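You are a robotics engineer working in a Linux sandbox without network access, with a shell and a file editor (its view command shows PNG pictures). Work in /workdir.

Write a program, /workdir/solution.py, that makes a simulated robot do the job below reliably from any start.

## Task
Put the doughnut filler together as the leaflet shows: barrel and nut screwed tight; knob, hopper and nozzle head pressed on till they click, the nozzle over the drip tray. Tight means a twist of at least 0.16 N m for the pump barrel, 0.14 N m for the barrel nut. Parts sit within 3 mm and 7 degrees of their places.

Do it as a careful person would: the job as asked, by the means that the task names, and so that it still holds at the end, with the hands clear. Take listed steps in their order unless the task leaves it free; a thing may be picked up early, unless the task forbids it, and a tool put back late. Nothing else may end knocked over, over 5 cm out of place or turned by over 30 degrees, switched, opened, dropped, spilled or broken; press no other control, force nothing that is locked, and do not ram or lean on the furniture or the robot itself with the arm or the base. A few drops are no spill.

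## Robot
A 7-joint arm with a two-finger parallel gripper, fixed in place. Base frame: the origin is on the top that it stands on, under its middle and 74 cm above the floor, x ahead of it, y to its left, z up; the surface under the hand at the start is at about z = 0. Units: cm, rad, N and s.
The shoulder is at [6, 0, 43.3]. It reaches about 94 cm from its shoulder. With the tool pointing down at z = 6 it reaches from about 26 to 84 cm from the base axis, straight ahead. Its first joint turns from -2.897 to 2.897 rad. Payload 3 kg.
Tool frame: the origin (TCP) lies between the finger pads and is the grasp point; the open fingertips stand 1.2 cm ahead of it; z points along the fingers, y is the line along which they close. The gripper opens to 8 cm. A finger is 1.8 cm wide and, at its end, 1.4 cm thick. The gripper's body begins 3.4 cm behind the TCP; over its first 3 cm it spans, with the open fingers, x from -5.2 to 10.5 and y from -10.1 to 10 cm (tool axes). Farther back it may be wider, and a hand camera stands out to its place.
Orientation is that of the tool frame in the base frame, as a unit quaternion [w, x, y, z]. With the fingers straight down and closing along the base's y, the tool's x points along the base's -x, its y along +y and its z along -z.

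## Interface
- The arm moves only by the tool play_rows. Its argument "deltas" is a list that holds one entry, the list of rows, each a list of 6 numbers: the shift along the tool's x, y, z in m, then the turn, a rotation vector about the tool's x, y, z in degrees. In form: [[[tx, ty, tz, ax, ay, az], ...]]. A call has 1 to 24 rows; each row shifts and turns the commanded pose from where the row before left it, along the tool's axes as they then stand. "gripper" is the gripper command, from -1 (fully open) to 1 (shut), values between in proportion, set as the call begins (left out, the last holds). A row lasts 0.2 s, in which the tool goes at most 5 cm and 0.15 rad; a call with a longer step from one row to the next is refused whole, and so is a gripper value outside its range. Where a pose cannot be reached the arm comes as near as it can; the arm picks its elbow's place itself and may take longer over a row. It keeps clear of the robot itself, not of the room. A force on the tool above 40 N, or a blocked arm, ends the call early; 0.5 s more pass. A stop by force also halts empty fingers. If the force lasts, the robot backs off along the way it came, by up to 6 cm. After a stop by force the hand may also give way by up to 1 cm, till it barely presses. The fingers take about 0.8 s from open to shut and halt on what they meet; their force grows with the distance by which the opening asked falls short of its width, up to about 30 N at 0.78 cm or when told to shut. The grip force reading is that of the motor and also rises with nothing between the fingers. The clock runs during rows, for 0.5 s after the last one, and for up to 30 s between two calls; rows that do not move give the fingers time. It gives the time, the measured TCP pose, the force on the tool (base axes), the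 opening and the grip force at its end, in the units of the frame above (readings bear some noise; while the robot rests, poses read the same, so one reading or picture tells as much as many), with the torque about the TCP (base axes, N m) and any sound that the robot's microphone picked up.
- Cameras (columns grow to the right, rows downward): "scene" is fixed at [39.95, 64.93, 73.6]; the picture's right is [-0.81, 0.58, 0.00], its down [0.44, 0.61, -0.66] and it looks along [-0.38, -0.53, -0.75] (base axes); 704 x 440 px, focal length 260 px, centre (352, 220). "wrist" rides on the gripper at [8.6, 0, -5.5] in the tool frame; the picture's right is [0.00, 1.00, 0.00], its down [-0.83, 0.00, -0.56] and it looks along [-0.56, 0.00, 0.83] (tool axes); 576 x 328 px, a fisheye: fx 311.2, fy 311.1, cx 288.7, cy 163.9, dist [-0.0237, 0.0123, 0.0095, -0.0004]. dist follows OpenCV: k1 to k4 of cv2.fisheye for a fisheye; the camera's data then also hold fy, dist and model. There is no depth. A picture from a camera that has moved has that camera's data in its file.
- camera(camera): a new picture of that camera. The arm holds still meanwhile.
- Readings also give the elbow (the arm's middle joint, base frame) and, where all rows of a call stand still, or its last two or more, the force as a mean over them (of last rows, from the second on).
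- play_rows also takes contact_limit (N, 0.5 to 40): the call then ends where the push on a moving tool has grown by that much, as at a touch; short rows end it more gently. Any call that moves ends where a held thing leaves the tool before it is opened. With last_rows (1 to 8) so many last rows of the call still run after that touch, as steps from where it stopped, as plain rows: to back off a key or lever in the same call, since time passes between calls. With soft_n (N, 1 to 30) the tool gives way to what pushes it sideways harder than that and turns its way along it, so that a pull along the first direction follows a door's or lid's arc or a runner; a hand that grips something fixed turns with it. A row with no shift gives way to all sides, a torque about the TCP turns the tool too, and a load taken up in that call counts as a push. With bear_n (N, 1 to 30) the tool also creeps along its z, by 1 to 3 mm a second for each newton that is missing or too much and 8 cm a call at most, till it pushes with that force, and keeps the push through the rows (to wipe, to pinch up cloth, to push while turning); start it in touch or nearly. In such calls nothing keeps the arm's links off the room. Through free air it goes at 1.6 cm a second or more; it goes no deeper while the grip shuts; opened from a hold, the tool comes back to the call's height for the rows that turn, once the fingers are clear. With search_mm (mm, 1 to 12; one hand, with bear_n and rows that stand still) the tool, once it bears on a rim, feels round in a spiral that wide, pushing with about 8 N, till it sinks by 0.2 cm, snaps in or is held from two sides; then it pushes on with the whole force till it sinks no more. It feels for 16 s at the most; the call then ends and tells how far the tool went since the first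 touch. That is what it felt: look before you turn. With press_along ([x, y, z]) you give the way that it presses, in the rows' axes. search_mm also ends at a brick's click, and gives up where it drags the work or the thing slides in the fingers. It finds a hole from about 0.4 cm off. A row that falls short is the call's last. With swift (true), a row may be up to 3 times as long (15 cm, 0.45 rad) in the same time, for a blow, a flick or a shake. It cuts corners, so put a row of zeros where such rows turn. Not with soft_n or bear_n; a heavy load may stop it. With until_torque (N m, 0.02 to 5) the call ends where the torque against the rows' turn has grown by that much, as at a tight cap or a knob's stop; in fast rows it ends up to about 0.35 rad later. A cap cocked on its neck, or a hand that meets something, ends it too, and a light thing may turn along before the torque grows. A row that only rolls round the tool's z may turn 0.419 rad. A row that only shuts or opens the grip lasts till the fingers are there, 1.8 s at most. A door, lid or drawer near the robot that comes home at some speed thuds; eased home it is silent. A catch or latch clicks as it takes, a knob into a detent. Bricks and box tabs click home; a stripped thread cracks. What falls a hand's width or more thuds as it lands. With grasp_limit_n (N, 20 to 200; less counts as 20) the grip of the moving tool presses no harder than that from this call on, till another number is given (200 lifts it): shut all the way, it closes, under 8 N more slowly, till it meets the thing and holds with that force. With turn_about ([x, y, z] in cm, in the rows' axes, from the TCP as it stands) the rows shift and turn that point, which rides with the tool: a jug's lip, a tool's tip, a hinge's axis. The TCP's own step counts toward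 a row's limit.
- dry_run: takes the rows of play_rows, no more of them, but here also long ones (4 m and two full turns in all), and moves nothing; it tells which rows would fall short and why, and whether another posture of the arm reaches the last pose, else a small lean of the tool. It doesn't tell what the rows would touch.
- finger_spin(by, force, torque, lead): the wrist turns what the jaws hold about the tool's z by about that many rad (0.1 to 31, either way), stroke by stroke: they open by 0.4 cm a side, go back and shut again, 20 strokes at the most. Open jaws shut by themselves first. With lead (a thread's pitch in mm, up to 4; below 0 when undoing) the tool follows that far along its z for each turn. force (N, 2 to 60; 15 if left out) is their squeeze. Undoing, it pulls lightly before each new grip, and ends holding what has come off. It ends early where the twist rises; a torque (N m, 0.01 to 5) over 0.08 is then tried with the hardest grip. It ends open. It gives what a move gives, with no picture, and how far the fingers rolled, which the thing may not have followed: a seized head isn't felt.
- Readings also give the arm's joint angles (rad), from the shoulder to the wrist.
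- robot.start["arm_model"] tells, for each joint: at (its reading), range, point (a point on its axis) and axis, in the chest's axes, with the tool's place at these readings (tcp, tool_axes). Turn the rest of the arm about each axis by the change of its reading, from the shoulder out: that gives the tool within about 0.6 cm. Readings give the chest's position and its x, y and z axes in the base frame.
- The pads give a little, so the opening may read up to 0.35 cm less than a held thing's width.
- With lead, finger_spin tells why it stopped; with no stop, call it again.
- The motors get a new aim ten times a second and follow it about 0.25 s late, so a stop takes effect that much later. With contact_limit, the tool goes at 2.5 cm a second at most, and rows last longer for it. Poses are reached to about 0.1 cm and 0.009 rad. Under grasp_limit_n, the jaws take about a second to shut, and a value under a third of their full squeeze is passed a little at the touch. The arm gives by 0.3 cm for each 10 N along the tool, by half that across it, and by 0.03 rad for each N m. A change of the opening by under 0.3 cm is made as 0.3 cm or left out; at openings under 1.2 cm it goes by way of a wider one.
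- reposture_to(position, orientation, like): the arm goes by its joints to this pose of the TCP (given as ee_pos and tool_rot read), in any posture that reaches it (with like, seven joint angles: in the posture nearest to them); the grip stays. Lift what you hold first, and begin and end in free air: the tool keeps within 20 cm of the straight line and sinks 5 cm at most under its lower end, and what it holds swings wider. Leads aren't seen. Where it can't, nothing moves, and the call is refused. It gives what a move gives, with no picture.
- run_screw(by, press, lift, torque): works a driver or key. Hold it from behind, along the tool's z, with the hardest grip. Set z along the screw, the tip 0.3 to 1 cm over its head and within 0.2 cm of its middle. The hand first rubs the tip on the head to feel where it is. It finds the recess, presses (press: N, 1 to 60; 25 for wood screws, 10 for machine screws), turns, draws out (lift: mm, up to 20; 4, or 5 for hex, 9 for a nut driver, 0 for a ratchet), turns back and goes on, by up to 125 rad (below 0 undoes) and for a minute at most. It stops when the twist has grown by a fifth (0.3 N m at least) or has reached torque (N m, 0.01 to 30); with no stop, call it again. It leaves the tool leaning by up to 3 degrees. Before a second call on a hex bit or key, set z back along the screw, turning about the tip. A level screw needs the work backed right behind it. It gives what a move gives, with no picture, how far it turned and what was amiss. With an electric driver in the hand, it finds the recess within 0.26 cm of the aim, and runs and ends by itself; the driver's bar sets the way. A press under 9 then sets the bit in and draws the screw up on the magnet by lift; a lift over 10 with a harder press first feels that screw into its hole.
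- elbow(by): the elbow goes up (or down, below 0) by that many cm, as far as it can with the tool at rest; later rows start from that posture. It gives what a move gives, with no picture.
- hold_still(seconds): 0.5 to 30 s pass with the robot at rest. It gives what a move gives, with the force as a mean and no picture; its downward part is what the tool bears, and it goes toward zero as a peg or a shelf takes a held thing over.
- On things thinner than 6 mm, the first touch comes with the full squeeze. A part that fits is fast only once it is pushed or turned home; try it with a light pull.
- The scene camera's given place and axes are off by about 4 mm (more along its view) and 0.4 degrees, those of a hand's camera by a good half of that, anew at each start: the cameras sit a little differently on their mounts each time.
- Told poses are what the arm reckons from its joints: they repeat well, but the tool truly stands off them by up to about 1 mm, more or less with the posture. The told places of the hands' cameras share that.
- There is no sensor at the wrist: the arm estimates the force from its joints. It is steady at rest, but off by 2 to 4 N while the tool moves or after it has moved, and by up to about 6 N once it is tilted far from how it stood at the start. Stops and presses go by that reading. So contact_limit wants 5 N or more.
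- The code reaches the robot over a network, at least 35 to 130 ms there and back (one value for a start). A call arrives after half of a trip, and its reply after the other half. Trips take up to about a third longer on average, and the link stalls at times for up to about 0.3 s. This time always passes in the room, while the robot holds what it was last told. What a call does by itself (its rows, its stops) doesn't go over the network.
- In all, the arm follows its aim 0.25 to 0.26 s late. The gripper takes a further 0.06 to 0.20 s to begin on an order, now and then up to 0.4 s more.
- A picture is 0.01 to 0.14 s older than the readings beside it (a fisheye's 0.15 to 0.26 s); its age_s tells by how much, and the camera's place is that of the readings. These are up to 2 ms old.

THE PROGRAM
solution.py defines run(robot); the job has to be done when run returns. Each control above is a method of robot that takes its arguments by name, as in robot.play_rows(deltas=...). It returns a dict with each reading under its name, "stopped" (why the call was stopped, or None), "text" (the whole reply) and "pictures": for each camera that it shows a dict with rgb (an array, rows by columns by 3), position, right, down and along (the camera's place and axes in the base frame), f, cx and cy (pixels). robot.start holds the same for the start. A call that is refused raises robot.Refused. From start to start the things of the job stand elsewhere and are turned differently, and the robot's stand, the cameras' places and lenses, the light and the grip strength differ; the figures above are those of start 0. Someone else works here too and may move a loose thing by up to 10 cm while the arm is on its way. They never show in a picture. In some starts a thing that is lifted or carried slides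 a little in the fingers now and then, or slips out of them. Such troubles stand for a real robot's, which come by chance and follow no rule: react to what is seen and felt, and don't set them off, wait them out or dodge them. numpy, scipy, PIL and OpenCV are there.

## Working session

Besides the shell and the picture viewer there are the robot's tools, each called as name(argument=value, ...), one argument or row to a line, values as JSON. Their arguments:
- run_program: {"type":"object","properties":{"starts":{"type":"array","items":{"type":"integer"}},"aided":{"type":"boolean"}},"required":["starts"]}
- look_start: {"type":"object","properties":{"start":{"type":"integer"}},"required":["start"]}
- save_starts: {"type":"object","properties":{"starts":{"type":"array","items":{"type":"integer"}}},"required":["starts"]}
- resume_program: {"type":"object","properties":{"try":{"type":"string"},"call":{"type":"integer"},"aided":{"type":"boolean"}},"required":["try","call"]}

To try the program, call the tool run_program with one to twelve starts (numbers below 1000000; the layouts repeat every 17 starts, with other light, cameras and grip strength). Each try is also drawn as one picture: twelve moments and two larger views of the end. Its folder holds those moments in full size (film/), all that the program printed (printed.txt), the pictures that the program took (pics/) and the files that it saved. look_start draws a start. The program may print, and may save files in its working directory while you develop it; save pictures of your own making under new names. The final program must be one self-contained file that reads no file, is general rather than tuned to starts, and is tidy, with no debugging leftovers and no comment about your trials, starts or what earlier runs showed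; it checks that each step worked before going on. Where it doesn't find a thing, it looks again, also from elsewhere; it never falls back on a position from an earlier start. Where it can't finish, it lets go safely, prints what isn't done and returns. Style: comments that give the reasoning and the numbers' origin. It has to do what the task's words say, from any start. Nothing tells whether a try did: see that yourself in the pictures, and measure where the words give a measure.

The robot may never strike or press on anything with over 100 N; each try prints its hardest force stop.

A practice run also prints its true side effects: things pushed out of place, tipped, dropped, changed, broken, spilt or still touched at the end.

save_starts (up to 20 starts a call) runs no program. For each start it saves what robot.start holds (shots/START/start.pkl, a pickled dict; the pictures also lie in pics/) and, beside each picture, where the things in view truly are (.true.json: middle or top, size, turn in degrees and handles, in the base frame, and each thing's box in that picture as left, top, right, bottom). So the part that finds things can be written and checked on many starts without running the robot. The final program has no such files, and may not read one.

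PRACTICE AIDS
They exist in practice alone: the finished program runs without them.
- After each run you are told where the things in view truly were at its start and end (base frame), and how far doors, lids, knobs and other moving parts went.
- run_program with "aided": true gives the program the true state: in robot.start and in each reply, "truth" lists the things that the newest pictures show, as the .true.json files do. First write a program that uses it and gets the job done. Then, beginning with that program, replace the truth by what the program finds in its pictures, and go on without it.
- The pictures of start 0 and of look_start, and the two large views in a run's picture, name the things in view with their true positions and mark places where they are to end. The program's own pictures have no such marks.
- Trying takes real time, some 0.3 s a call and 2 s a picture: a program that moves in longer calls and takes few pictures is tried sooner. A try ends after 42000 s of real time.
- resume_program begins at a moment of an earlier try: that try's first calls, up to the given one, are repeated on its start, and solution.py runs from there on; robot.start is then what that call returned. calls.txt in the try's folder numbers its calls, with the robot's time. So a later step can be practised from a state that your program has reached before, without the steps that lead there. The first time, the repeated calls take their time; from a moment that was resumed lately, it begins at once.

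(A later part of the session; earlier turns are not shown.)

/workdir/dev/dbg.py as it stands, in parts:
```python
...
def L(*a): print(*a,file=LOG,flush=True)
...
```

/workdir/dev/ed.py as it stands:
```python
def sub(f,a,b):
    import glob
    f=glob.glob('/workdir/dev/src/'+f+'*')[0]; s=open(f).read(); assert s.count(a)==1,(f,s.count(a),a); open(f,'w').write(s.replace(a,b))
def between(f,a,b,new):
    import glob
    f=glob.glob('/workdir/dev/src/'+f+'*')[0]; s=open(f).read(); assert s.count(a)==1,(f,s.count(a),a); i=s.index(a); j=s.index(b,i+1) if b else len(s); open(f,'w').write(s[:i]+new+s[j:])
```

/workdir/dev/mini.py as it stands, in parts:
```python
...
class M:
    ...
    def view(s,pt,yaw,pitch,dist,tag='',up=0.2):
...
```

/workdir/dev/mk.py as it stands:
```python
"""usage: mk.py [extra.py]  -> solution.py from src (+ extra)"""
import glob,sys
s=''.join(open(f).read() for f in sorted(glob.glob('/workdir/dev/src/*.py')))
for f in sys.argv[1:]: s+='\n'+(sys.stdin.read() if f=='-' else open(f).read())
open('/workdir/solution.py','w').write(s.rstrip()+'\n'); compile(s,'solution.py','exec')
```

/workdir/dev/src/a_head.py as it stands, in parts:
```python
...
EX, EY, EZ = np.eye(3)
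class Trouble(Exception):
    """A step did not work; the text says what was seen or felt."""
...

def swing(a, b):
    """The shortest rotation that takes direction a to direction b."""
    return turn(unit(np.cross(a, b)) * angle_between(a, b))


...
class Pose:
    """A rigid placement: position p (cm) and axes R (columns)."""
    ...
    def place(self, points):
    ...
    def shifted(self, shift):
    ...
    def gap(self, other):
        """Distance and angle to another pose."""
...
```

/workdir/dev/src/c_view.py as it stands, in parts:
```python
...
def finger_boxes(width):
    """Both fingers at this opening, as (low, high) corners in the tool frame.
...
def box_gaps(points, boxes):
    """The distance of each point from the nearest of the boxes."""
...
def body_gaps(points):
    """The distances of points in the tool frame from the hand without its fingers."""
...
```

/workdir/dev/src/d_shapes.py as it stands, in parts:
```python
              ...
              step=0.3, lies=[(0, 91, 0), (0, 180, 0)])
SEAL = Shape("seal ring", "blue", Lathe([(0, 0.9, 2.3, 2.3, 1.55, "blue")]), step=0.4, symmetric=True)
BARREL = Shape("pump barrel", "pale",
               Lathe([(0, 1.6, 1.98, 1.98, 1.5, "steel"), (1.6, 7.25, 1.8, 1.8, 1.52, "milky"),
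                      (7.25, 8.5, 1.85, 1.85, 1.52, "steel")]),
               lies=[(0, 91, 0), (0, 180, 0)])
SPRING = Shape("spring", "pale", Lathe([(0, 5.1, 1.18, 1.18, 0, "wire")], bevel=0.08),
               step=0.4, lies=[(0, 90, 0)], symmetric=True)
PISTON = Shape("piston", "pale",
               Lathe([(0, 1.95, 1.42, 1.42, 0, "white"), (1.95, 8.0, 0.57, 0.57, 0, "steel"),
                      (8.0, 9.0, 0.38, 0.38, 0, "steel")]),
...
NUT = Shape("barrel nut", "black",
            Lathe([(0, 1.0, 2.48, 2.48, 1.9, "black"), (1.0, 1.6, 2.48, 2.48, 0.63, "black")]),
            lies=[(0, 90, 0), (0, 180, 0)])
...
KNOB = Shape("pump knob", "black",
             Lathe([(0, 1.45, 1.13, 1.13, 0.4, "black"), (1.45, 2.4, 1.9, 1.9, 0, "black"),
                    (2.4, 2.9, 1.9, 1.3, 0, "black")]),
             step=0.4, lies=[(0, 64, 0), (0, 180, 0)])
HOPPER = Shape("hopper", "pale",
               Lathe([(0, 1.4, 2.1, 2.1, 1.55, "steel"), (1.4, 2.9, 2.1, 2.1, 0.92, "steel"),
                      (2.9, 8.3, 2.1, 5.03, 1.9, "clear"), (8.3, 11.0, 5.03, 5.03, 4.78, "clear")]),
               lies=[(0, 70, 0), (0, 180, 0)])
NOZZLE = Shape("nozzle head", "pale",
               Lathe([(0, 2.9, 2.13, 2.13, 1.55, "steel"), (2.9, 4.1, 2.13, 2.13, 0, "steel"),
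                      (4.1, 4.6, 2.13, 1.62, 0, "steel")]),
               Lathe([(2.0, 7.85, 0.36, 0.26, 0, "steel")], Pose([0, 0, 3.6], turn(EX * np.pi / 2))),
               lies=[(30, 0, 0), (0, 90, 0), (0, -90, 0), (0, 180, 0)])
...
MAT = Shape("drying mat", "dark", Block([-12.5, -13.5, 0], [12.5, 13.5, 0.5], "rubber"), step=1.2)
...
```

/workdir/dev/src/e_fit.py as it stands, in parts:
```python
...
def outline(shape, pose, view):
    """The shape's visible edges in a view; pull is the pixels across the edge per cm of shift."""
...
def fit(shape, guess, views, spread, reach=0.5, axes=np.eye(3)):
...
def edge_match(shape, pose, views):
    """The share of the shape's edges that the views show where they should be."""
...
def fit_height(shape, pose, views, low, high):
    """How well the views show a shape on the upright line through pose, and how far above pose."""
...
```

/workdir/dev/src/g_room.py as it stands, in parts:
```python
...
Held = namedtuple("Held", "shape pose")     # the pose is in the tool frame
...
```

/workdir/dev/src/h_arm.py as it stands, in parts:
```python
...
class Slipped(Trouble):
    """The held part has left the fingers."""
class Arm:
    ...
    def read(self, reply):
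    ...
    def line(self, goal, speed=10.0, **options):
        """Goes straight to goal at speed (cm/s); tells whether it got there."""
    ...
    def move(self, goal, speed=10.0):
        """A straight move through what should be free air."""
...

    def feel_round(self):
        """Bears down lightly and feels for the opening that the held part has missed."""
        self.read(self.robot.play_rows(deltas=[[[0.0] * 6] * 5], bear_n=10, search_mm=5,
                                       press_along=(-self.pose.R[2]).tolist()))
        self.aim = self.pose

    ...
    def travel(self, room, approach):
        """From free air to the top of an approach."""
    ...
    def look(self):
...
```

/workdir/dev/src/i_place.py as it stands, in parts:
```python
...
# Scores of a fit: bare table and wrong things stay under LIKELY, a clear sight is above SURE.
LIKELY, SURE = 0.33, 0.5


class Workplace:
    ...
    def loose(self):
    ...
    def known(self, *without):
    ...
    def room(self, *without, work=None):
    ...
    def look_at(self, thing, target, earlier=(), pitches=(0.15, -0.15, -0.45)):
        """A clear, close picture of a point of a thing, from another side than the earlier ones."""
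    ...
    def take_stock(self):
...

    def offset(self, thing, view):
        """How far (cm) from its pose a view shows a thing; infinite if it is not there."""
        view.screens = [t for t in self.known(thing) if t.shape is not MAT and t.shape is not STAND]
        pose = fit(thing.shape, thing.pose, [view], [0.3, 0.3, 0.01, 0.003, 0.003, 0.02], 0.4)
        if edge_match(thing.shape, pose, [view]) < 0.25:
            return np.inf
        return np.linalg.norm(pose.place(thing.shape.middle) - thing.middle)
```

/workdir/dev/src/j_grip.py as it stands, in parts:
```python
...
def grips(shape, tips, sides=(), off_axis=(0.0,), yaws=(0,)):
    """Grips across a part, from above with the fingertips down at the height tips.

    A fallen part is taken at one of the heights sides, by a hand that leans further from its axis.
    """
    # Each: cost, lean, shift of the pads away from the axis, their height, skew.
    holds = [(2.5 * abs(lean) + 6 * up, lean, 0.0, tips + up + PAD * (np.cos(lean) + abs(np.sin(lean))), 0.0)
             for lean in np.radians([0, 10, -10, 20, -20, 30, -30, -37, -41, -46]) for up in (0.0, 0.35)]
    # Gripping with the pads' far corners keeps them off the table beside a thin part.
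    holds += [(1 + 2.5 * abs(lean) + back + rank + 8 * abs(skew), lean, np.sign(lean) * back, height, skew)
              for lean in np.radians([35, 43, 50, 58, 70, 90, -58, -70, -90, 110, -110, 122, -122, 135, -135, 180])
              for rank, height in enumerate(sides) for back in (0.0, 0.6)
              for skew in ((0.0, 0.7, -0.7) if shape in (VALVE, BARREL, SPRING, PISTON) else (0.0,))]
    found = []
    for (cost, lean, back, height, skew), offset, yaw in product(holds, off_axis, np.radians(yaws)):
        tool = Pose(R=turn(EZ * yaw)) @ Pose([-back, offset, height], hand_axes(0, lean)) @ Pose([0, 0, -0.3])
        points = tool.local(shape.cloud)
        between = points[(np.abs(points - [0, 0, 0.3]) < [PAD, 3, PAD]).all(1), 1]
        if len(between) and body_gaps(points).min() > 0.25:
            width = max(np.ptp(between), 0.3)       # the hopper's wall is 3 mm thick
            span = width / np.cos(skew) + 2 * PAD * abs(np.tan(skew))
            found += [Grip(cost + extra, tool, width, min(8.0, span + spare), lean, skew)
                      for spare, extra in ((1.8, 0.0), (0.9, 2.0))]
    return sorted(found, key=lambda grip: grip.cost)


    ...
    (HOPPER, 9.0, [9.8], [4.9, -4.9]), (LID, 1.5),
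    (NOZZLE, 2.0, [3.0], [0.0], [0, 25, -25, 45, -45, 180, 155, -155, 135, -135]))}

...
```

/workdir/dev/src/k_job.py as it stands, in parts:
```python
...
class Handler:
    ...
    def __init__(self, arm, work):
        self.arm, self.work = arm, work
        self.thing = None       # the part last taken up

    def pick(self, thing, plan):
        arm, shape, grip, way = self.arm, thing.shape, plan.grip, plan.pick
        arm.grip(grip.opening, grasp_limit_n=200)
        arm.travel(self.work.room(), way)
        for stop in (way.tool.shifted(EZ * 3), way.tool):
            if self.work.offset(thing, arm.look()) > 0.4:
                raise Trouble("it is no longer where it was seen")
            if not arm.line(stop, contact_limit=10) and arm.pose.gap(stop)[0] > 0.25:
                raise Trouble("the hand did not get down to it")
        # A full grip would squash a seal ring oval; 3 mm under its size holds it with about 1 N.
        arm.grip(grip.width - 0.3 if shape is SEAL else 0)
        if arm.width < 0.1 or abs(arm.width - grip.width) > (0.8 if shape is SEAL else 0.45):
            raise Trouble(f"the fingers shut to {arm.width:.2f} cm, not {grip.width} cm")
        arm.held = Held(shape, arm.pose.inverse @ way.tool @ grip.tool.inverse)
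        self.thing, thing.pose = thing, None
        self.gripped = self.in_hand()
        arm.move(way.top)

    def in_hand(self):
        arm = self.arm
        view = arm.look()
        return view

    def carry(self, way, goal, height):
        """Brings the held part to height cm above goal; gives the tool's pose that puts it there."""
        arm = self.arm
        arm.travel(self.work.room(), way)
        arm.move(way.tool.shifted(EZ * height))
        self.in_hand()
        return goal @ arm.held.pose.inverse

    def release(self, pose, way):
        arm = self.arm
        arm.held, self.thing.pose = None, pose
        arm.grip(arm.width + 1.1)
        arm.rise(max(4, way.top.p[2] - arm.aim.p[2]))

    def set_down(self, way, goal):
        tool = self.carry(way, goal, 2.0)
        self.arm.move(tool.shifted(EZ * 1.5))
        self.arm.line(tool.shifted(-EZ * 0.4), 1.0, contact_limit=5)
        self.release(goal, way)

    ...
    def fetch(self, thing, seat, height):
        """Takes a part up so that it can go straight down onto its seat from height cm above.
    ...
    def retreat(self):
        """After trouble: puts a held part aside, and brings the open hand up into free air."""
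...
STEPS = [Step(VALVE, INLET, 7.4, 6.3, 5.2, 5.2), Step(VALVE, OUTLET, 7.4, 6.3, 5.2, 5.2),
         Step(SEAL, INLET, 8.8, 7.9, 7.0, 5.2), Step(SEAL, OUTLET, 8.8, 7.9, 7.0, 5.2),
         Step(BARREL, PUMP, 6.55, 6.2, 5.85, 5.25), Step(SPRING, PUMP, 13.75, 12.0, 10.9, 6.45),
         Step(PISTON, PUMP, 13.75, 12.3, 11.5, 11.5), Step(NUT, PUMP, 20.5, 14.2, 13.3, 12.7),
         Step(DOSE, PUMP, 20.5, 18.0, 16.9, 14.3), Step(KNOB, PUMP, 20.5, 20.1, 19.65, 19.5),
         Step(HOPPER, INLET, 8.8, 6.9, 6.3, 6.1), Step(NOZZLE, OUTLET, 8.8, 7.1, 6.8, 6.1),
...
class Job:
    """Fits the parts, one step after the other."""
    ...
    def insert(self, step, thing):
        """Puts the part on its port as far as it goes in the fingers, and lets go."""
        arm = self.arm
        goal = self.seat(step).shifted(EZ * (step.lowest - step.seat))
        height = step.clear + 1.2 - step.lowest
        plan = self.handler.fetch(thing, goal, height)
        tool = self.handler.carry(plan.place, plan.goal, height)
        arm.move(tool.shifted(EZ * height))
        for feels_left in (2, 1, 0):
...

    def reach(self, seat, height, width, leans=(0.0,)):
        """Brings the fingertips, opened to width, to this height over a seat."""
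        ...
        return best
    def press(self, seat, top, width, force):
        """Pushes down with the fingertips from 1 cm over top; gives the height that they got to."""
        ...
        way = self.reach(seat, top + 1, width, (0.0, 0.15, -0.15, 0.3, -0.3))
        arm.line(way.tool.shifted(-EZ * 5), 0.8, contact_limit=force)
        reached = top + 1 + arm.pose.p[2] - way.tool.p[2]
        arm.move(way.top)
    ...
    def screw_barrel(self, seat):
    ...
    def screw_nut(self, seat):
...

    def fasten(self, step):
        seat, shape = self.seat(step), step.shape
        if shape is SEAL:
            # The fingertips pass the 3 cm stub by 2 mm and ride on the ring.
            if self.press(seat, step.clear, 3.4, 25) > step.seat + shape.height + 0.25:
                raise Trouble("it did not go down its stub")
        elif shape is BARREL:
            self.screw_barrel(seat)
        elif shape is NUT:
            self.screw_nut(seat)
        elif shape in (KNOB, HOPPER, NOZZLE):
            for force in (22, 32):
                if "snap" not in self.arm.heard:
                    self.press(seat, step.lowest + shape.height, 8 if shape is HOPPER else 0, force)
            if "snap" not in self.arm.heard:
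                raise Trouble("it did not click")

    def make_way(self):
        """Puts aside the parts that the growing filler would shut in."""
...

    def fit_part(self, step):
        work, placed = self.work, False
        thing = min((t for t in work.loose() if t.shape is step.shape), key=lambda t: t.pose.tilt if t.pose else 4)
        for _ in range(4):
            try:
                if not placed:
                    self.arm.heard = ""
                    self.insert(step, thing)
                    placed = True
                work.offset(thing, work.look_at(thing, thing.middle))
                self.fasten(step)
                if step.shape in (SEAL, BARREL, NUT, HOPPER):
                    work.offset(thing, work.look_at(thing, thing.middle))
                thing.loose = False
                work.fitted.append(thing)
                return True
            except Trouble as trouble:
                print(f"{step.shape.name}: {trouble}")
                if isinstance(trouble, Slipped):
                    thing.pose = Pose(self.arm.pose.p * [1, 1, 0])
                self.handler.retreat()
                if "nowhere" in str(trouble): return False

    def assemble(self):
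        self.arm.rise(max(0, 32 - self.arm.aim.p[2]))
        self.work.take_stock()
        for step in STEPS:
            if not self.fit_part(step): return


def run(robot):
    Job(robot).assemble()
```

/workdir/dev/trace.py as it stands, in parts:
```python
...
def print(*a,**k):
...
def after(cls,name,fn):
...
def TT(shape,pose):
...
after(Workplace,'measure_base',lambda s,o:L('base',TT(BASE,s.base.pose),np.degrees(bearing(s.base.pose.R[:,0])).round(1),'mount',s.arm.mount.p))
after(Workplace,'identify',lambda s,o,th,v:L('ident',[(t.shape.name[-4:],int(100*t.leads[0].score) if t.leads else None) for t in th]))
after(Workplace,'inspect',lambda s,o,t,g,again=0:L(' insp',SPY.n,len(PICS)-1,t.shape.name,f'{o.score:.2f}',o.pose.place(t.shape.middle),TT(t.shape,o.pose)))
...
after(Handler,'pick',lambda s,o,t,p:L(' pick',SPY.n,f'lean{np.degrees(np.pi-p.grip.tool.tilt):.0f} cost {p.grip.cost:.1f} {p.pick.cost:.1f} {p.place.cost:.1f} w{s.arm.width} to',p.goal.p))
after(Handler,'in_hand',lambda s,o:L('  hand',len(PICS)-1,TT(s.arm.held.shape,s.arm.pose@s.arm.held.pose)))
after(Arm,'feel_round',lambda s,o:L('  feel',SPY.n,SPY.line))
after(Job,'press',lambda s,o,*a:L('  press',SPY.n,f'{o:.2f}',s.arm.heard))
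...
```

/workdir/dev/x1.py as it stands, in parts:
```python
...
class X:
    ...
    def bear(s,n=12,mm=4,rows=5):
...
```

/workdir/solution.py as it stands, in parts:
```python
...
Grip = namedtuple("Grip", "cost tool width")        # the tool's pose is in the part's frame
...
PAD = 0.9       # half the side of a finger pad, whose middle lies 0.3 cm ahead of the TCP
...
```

```bash
cd /workdir && rm -f a.png; python3 dev/show.py 020_start0 0,0,576,328 0.8 2 15 16 55 105
```

```text
(no output)
```

View /workdir/a.png

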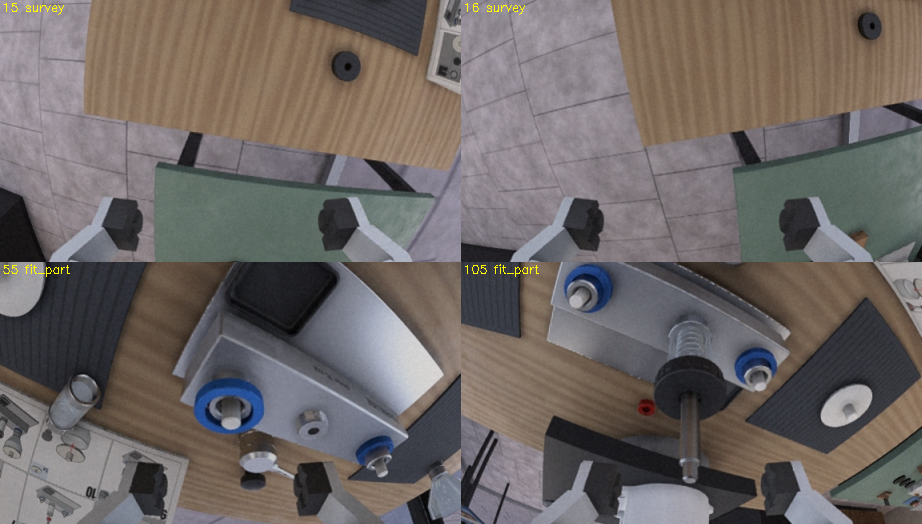

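```bash
cd /workdir && python3 - <<'E'
import sys; sys.path.insert(0,'dev')
from ed import *
sub('d_','''step=0.4, symmetric=True)
BARREL''','''
             step=0.4, lies=[(0, 90, 0)], symmetric=True)
BARREL''')
sub('d_','''"blue")]), 
''','''"blue")]),
''')
sub('j_','''    # Gripping with the pads' far''','''    if sides and not shape.symmetric:       # the same from below, for a part that is upside down
        holds += [(cost + 7, np.pi - lean, 0.0, shape.height - height, 0.0) for cost, lean, _, height, _ in holds[::2]]
    # Gripping with the pads' far''')
between('j_','''        if len(between) and body_gaps''','''    return sorted(found''','''        width = max(np.ptp(between), 0.3) if len(between) else 8.0      # the hopper's wall is 3 mm thick
        span = width / np.cos(skew) + 2 * PAD * abs(np.tan(skew))
        if span < 7 and min(body_gaps(points).min(), box_gaps(points, finger_boxes(width + 0.9)).min()) > 0.25:
            found += [Grip(cost + extra, tool, width, min(8.0, span + spare), lean, skew)
                      for spare, extra in ((1.8, 0.0), (0.9, 2.0))]
''')
sub('j_','''[3.0], [0.0], [0, 25, -25, 45, -45, 180, 155, -155, 135, -135]''','''[2.6, 1.4], [0.0], [90, -90, 68, -68, 112, -112, 47, -47, 133, -133]''')
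between('h_','    def feel_round','    def swing','''    def bear(self, force, seconds, **options):
        """Pushes straight down with a steady force (N), following what gives way."""
        self.read(self.robot.play_rows(deltas=[[[0.0] * 6] * round(5 * seconds)], bear_n=force,
                                       press_along=(-self.pose.R[2]).tolist(), **options))
        self.aim = self.pose

''')
between('i_','    def offset',None,'''    def shows(self, view, thing):
        """Whether a view shows a thing within 4 mm of where it is thought to be."""
        view.screens = [t for t in self.known(thing) if t.shape is not MAT]
        if len(outline(thing.shape, thing.pose, view).points) < 20:
            return True     # hidden from here, so nothing speaks against it
        pose = fit(thing.shape, thing.pose, [view], [0.3, 0.3, 0.01, 0.003, 0.003, 0.02], 0.4)
        return edge_match(thing.shape, pose, [view]) > SEEN and pose.gap(thing.pose)[0] < 0.4

    def sight_on(self, thing, seat, highest):
        """How well two pictures show a part on the upright line through its seat, and how high."""
        views = []
        for _ in range(2):
            views.append(self.look_at(thing, seat.place(1.5 * thing.shape.middle), views))
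            views[-1].screens = [self.base, *self.fitted]
        return fit_height(thing.shape, seat, views, -0.2, highest)


''')
sub('i_','''LIKELY, SURE = 0.33, 0.5
''','''LIKELY, SURE = 0.33, 0.5
SEEN = 0.45     # a thing that is there shows 0.6 of its edges or more, an empty place about 0.3
''')
between('k_','    def pick(','    def release','''    def pick(self, thing, plan):
        arm, shape, grip, way = self.arm, thing.shape, plan.grip, plan.pick
        arm.grip(grip.opening, grasp_limit_n=200)
        arm.travel(self.work.room(), way)
        for stop in (way.tool.shifted(EZ * 3), way.tool):
            if not self.work.shows(arm.look(), thing):
                raise Trouble("it is no longer where it was seen")
            arm.line(stop, contact_limit=10)
            if arm.pose.gap(stop)[0] > 0.4:
                raise Trouble("the hand did not get down to it")
        # A full grip would fold a seal ring; 9 mm under its size holds it with about 3 N.
        arm.grip(grip.width - 0.9 if shape is SEAL else 0)
        if shape is not SEAL and (arm.width < 0.1 or abs(arm.width - grip.width) > 0.45):
            raise Trouble(f"the fingers shut to {arm.width:.1f} cm, not {grip.width:.1f} cm")
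        pose = way.tool @ grip.tool.inverse
        arm.held = Held(shape, arm.pose.inverse @ pose)
        self.thing, thing.pose = thing, None
        # One picture misjudges depth, but later ones err alike: compared with it they show a slide.
        spread = [0.3, 0.05, 0.3, 0.005, 0.05, 0.005]
        self.apparent = arm.pose.inverse @ fit(shape, pose, [arm.look()], spread, 0.5, arm.pose.R)
        arm.move(way.top)

    def check_hold(self):
        """Looks whether the part is still in the fingers, and allows for its sliding down in them."""
        arm = self.arm
        shape, expected = arm.held.shape, arm.pose @ self.apparent
        match, rise = fit_height(shape, expected, [arm.look()], -1.5, 0.3)
        if match < SEEN and shape is SEAL:      # the opening tells nothing about a soft ring
            arm.held = None
            raise Slipped("it is no longer in the fingers")
        if match > SEEN and abs(rise) > 0.2:
            self.apparent = arm.pose.inverse @ expected.shifted(EZ * rise)
            arm.held = Held(shape, arm.pose.inverse @ (arm.pose @ arm.held.pose).shifted(EZ * rise))

    def carry(self, way, goal, height):
        """Brings the held part to height cm above goal; gives the tool's pose that puts it there."""
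        arm = self.arm
        arm.travel(self.work.room(), way)
        self.check_hold()
        tool = goal @ arm.held.pose.inverse
        arm.move(tool.shifted(EZ * height))
        return tool

''')
sub('k_','''        tool = self.carry(way, goal, 2.0)
        self.arm.move(tool.shifted(EZ * 1.5))
''','''        tool = self.carry(way, goal, 1.8)
''')
sub('k_','''        self.thing = None       # the part last taken up
''','''        self.thing = self.apparent = None       # the part last taken up, and how it looked in the hand
''')
between('k_','''        height = step.clear + 1.2''','''    def reach''','''        height = step.clear + 1.5 - step.lowest
        plan = self.handler.fetch(thing, goal, height)
        tool = self.handler.carry(plan.place, plan.goal, height)
        if step.shape is SEAL:      # once it is round the valve, let it spring back nearly round
            arm.line(tool.shifted(EZ * 0.9), contact_limit=6)
            arm.grip(4.25)
        for feels_left in (2, 1, 0):
            arm.line(arm.aim.shifted(EZ * (tool.p[2] - 0.4 - arm.aim.p[2])), 1.2, contact_limit=6)
            if arm.pose.p[2] - tool.p[2] < step.entered - step.lowest:
                break
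            if not feels_left:
                raise Trouble(f"it stuck {arm.pose.p[2] - tool.p[2]:.1f} cm too high")
            arm.bear(10, 1, search_mm=5)
        if step.shape in (KNOB, NOZZLE) and "snap" not in arm.heard:
            arm.bear(28, 1.6)
        self.handler.release(self.seat(step), plan.place)

''')
sub('k_','''        arm.line(way.tool.shifted(-EZ * 5), 0.8, contact_limit=force)
''','''        arm.line(way.tool.shifted(-EZ * 3.5), 1.2, contact_limit=5)
        arm.bear(force, 3)
''')
between('k_','    def fasten','    def make_way','''    def fasten(self, step):
        seat, shape = self.seat(step), step.shape
        if shape is SEAL:
            # The fingertips pass the 3 cm stub by 2 mm and ride on the ring.
            if self.press(seat, step.clear, 3.4, 28) > step.seat + shape.height + 0.25:
                raise Trouble("it did not go down its stub")
        elif shape is BARREL:
            self.screw_barrel(seat)
        elif shape is NUT:
            self.screw_nut(seat)
        elif shape in (KNOB, HOPPER, NOZZLE):
            for force in (24, 30):
                if "snap" not in self.arm.heard:
                    self.press(seat, step.lowest + shape.height, 8 if shape is HOPPER else 0, force)
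            if "snap" not in self.arm.heard:
                raise Trouble("it did not click")

''')
between('k_','    def fit_part',None,'''    def fit_part(self, step):
        work, placed = self.work, False
        thing = min((t for t in work.loose() if t.shape is step.shape), key=lambda t: t.pose.tilt if t.pose else 4)
        for _ in range(4):
            try:
                if not placed:
                    self.arm.heard = ""
                    self.insert(step, thing)
                match, height = work.sight_on(thing, self.seat(step), step.clear - step.seat)
                placed = match > SEEN and step.seat + height < step.entered + 0.3
                if not placed:
                    raise Trouble("it is not seen in its place")
                self.fasten(step)
                thing.loose = False
                work.fitted.append(thing)
                return True
            except Trouble as trouble:
                print(f"{step.shape.name}: {trouble}")
                if isinstance(trouble, Slipped):
                    thing.pose = Pose(self.arm.pose.p * [1, 1, 0])
                self.handler.retreat()
                if "nowhere" in str(trouble): return False

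    def assemble(self):
        self.arm.rise(max(0, 32 - self.arm.aim.p[2]))
        self.work.take_stock()
        self.make_way()
        for step in STEPS:
            if not self.fit_part(step): return


def run(robot):
    Job(robot).assemble()
''')
s=open('dev/trace.py').read()
import re
s=re.sub(r"after\(Workplace,'offset'.*\n","""def _sh(s,o,v,t):
    p=fit(t.shape,t.pose,[v],[0.3,0.3,0.01,0.003,0.003,0.02],.4); L('  shows',len(PICS)-1,t.shape.name,o,f'{edge_match(t.shape,p,[v]):.2f} {p.gap(t.pose)[0]:.2f}',TT(t.shape,t.pose))
after(Workplace,'shows',_sh)
after(Workplace,'sight_on',lambda s,o,t,seat,h:L('  sight',len(PICS)-1,t.shape.name,'%.2f %.2f'%o,TT(t.shape,seat)))
""",s)
s=s.replace("'in_hand'","'check_hold'").replace("after(Arm,'feel_round',lambda s,o:L('  feel',SPY.n,SPY.line))","after(Arm,'bear',lambda s,o,*a,**k:k and L('  feel',SPY.n,SPY.o['ee_pos'],SPY.o.get('the tool went since the first touch')))")
s=s.replace("L('ident',[(t.shape.name[-4:],int(100*t.leads[0].score) if t.leads else None) for t in th])","L('ident',*[f'{t.shape.name[-4:]}:{int(100*t.leads[0].score) if t.leads else None}' for t in th])")
open('dev/trace.py','w').write(s)
E
cat > sm <<'E'
#!/bin/bash
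for d in /workdir/runs/$1*; do echo -n "$(basename $d): "; grep -A12 CRASH $d/log.txt;  grep -E '^!!|END|feel' $d/log.txt | cut -c1-150 | sed 's/, /,/g; s/^ *//' | tr '\n' '|'; echo; done
E
cat > lf <<'E'
#!/bin/bash
sed -e 's/  */ /g; s/\[ /[/g; s/ \]/]/g; s/pump //; s/ ring//' /workdir/runs/$1/log.txt | sed -n "$2" | cut -c1-140
E
chmod +x sm lf; bash tp | grep -o "^[0-9]* [0-9]*s\|[a-z]* FAIL\|nozz[^,]*" | tr '\n' ' '; python3 dev/mk.py dev/dbg.py dev/trace.py
```

```text
0 20s nozz>S 0/1/0 1 9s 2 20s nozz>S 30/0/0 3 7s 4 13s 5 17s 6 15s 7 6s 8 13s 9 9s 10 22s 11 15s 12 23s 13 9s 14 20s nozz -30/1/1 15 12s 16 19s 
```

run_program(
  starts=[0,3,4,2],
  aided=true,
)

```text
start 0: the program ran to its end; ended at 131 s after 77 calls; force stops 0; side effects: none; picture: runs/021_start0/film.png
truly, at the start (base frame, cm): filler base middle [29.6, 12.7, 3.7], turned -89.0 degrees; valve middle [44.1, 26.5, 1.8], turned -100.0 degrees; seal ring middle [35.6, 40.0, 1.0], turned 20.0 degrees; valve middle [43.8, 0.7, 1.8], turned 179.0 degrees; seal ring middle [19.8, 51.6, 1.0], turned -80.0 degrees; hopper lid middle [33.6, -19.9, 2.2], turned -157.0 degrees; spring middle [16.1, -27.4, 2.6], turned 137.0 degrees; piston middle [23.7, -26.2, 5.0], turned 27.0 degrees; dose ring middle [16.4, 9.0, 0.6], turned -38.0 degrees; hopper middle [34.2, 56.0, 6.0], turned -93.0 degrees; nozzle head middle [43.1, 14.7, 2.3], turned 166.0 degrees; pump barrel middle [46.7, -9.8, 2.4], turned -22.0 degrees; barrel nut middle [32.3, -37.9, 0.8], turned -85.0 degrees; pump knob middle [50.6, 17.0, 1.5], turned -158.0 degrees; leaflet middle [61.4, -14.0, 13.3], turned -90.0 degrees; drying mat middle [34.5, -19.0, 0.3], turned -90.0 degrees
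truly, at the end (base frame, cm): filler base middle [29.6, 12.7, 3.7], turned -89.0 degrees; valve middle [44.1, 26.5, 1.8], turned -100.0 degrees; seal ring middle [35.6, 40.0, 1.0], turned 20.0 degrees; valve middle [43.8, 0.7, 1.8], turned 179.0 degrees; seal ring middle [19.8, 51.6, 1.0], turned -80.0 degrees; hopper lid middle [33.6, -19.9, 2.2], turned -157.0 degrees; spring middle [16.1, -27.4, 2.6], turned 137.0 degrees; piston middle [23.7, -26.2, 5.0], turned 27.0 degrees; dose ring middle [16.4, 9.0, 0.6], turned -38.0 degrees; hopper middle [34.2, 56.0, 6.0], turned -93.0 degrees; nozzle head middle [43.1, 14.7, 2.3], turned 166.0 degrees; pump barrel middle [46.7, -9.8, 2.4], turned -22.0 degrees; barrel nut middle [32.3, -37.9, 0.8], turned -85.0 degrees; pump knob middle [50.6, 17.0, 1.5], turned -158.0 degrees; drying mat middle [34.5, -19.0, 0.3], turned -90.0 degrees; drying mat middle [30.5, 45.3, 0.3], turned -80.0 degrees

start 3: the program ran to its end; ended at 1135 s after 613 calls; force stops 2, the hardest at 45 N; side effects: none; picture: runs/021_start3/film.png
truly, at the start (base frame, cm): filler base middle [38.2, 3.6, 3.7], turned -54.0 degrees; valve middle [42.0, 18.7, 1.8], turned -143.0 degrees; seal ring middle [8.4, 38.8, 0.8], turned 121.0 degrees; valve middle [72.2, -25.8, 1.8], turned 176.0 degrees; seal ring middle [39.2, 33.1, 0.5], turned 56.0 degrees; hopper lid middle [76.8, -16.5, 2.2], turned -154.0 degrees; spring middle [47.9, 21.0, 2.6], turned -156.0 degrees; piston middle [29.7, -13.7, 4.5], turned 114.0 degrees; dose ring middle [52.9, -24.0, 1.0], turned -67.0 degrees; hopper middle [50.5, 36.5, 5.5], turned -36.0 degrees; nozzle head middle [21.1, 34.7, 2.8], turned -146.0 degrees; pump barrel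 middle [62.2, -16.5, 2.5], turned 40.0 degrees; barrel nut middle [54.2, -13.0, 1.3], turned -21.0 degrees; pump knob middle [24.1, 46.8, 1.5], turned 36.0 degrees; drying mat middle [62.6, -13.8, 0.3], turned -45.0 degrees
truly, at the end (base frame, cm): filler base middle [38.2, 3.6, 3.7], turned -54.0 degrees; seal ring middle [46.9, -2.3, 5.7], turned 120.0 degrees; seal ring middle [36.0, 12.7, 5.7], turned -152.0 degrees; hopper lid middle [35.9, 12.7, 18.1], turned -72.0 degrees; spring middle [42.1, 4.1, 9.0], turned -88.0 degrees; piston middle [42.1, 4.1, 16.0], turned 165.0 degrees; dose ring middle [42.1, 4.1, 14.9], turned -128.0 degrees; hopper middle [35.9, 12.7, 11.6], turned 180.0 degrees; nozzle head middle [44.6, -4.0, 8.5], turned -53.0 degrees; pump barrel middle [42.1, 4.2, 9.5], turned -39.0 degrees; barrel nut middle [42.1, 4.2, 13.5], turned -5.0 degrees; pump knob middle [42.1, 4.1, 21.0], turned -3.0 degrees; drying mat middle [16.6, 27.7, 0.3], turned -53.0 degrees; drying mat middle [62.6, -13.8, 0.3], turned -45.0 degrees

start 4: the program ran to its end; ended at 1137 s after 604 calls; force stops 1, the hardest at 42 N; side effects: none; picture: runs/021_start4/film.png
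truly, at the start (base frame, cm): filler base middle [34.0, 9.1, 3.7], turned -41.0 degrees; valve middle [13.7, 51.7, 0.8], turned 46.0 degrees; seal ring middle [9.9, 25.5, 1.0], turned -45.0 degrees; valve middle [58.6, -4.6, 2.3], turned -163.0 degrees; seal ring middle [-2.9, 38.6, 0.5], turned 132.0 degrees; hopper lid middle [73.3, -12.4, 2.2], turned -156.0 degrees; spring middle [50.6, 16.9, 2.6], turned 22.0 degrees; piston middle [64.4, -7.4, 5.0], turned -162.0 degrees; dose ring middle [28.8, -17.7, 0.6], turned 10.0 degrees; hopper middle [25.2, 37.3, 6.0], turned -51.0 degrees; nozzle head middle [40.4, 23.5, 2.3], turned 59.0 degrees; pump barrel middle [54.7, 0.2, 2.5], turned 32.0 degrees; barrel nut middle [34.9, -26.3, 0.8], turned -86.0 degrees; pump knob middle [17.0, 43.3, 2.0], turned -170.0 degrees; drying mat middle [59.0, -10.3, 0.3], turned -45.0 degrees; leaflet middle [74.5, 12.3, 13.3], turned -45.0 degrees
truly, at the end (base frame, cm): filler base middle [34.0, 9.1, 3.7], turned -41.0 degrees; seal ring middle [43.8, 5.3, 5.7], turned -131.0 degrees; seal ring middle [29.7, 17.5, 5.7], turned 59.0 degrees; hopper lid middle [29.8, 17.6, 18.1], turned 42.0 degrees; spring middle [37.7, 10.6, 9.0], turned -138.0 degrees; piston middle [37.7, 10.6, 16.0], turned -144.0 degrees; dose ring middle [37.7, 10.6, 14.9], turned 64.0 degrees; hopper middle [29.7, 17.5, 11.6], turned -90.0 degrees; nozzle head middle [41.9, 3.1, 8.4], turned -40.0 degrees; pump barrel middle [37.7, 10.6, 9.5], turned 173.0 degrees; barrel nut middle [37.7, 10.6, 13.5], turned -22.0 degrees; pump knob middle [37.7, 10.6, 21.0], turned 82.0 degrees; drying mat middle [16.6, 32.2, 0.3], turned -45.0 degrees

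start 2: the program ran to its end; ended at 1254 s after 670 calls; force stops 0; side effects: none; picture: runs/021_start2/film.png
truly, at the start (base frame, cm): filler base middle [37.0, 2.6, 3.7], turned -38.0 degrees; valve middle [43.4, 28.6, 1.8], turned -175.0 degrees; seal ring middle [24.1, 21.0, 1.0], turned 142.0 degrees; valve middle [43.0, -24.1, 2.3], turned 74.0 degrees; seal ring middle [30.3, 25.2, 1.0], turned -141.0 degrees; hopper lid middle [65.6, -30.4, 2.2], turned 74.0 degrees; spring middle [22.9, -11.4, 2.6], turned -10.0 degrees; piston middle [32.6, -17.2, 4.5], turned -104.0 degrees; dose ring middle [58.6, -21.4, 1.1], turned -83.0 degrees; hopper middle [21.9, 35.3, 6.0], turned 56.0 degrees; nozzle head middle [-5.8, 29.8, 2.3], turned -161.0 degrees; pump barrel middle [44.1, 15.3, 2.0], turned -58.0 degrees; barrel nut middle [54.1, -11.5, 1.3], turned -16.0 degrees; pump knob middle [11.3, 29.7, 2.0], turned 66.0 degrees; leaflet middle [73.5, 3.7, 13.3], turned -44.0 degrees; drying mat middle [58.2, -20.9, 0.3], turned -30.0 degrees
truly, at the end (base frame, cm): filler base middle [37.0, 2.6, 3.7], turned -38.0 degrees; seal ring middle [32.2, 10.7, 5.7], turned -76.0 degrees; seal ring middle [47.0, -0.6, 5.7], turned 31.0 degrees; hopper lid middle [32.2, 10.7, 18.1], turned -69.0 degrees; piston middle [40.6, 4.2, 16.0], turned -82.0 degrees; dose ring middle [40.5, 4.2, 14.9], turned -38.0 degrees; hopper middle [32.1, 10.7, 11.6], turned -26.0 degrees; nozzle head middle [45.1, -2.9, 8.4], turned -38.0 degrees; pump barrel middle [40.5, 4.2, 9.5], turned -127.0 degrees; barrel nut middle [40.5, 4.2, 13.5], turned -10.0 degrees; pump knob middle [40.6, 4.2, 21.0], turned -166.0 degrees; drying mat middle [16.2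, 24.2, 0.3], turned -45.0 degrees
```

```bash
cd /workdir; ./sm 021
```

```text
021_start0: CRASH Traceback (most recent call last):
  File "solution.py", line 1748, in job
    try: JOB.assemble(); L('END',len(JOB.work.fitted),r.n,r.o['clock'])
         ~~~~~~~~~~~~^^
  File "solution.py", line 1671, in assemble
    self.make_way()
    ~~~~~~~~~~~~~^^
  File "solution.py", line 1642, in make_way
    handler.pick(thing, plan)
    ~~~~~~~~~~~~^^^^^^^^^^^^^
  File "solution.py", line 1714, in g
    o=f(s,*a,**k); fn(s,o,*a,**k); return o
  File "solution.py", line 1381, in pick
try: JOB.assemble(); L('END',len(JOB.work.fitted),r.n,r.o['clock'])|
021_start2: feel 103 [32.25,10.72,9.1] [-0.03,0.02,-2.01]|!! 147 seal ring: it is no longer where it was seen|!! 495 pump knob: it is no longer where it was seen|!! 576 hopper: there is no clear way for the arm|END 13 667 1254.3|
021_start3: !! 116 seal ring: it slipped out of the fingers|!! 152 seal ring: the arm did not get through: stopped in row 1: the force on the tool passed its limit at 40 N (the readings are from after the stop)|END 13 613 1135.4|
021_start4: !! 475 pump knob: it slipped out of the fingers|END 13 598 1137.2|
```

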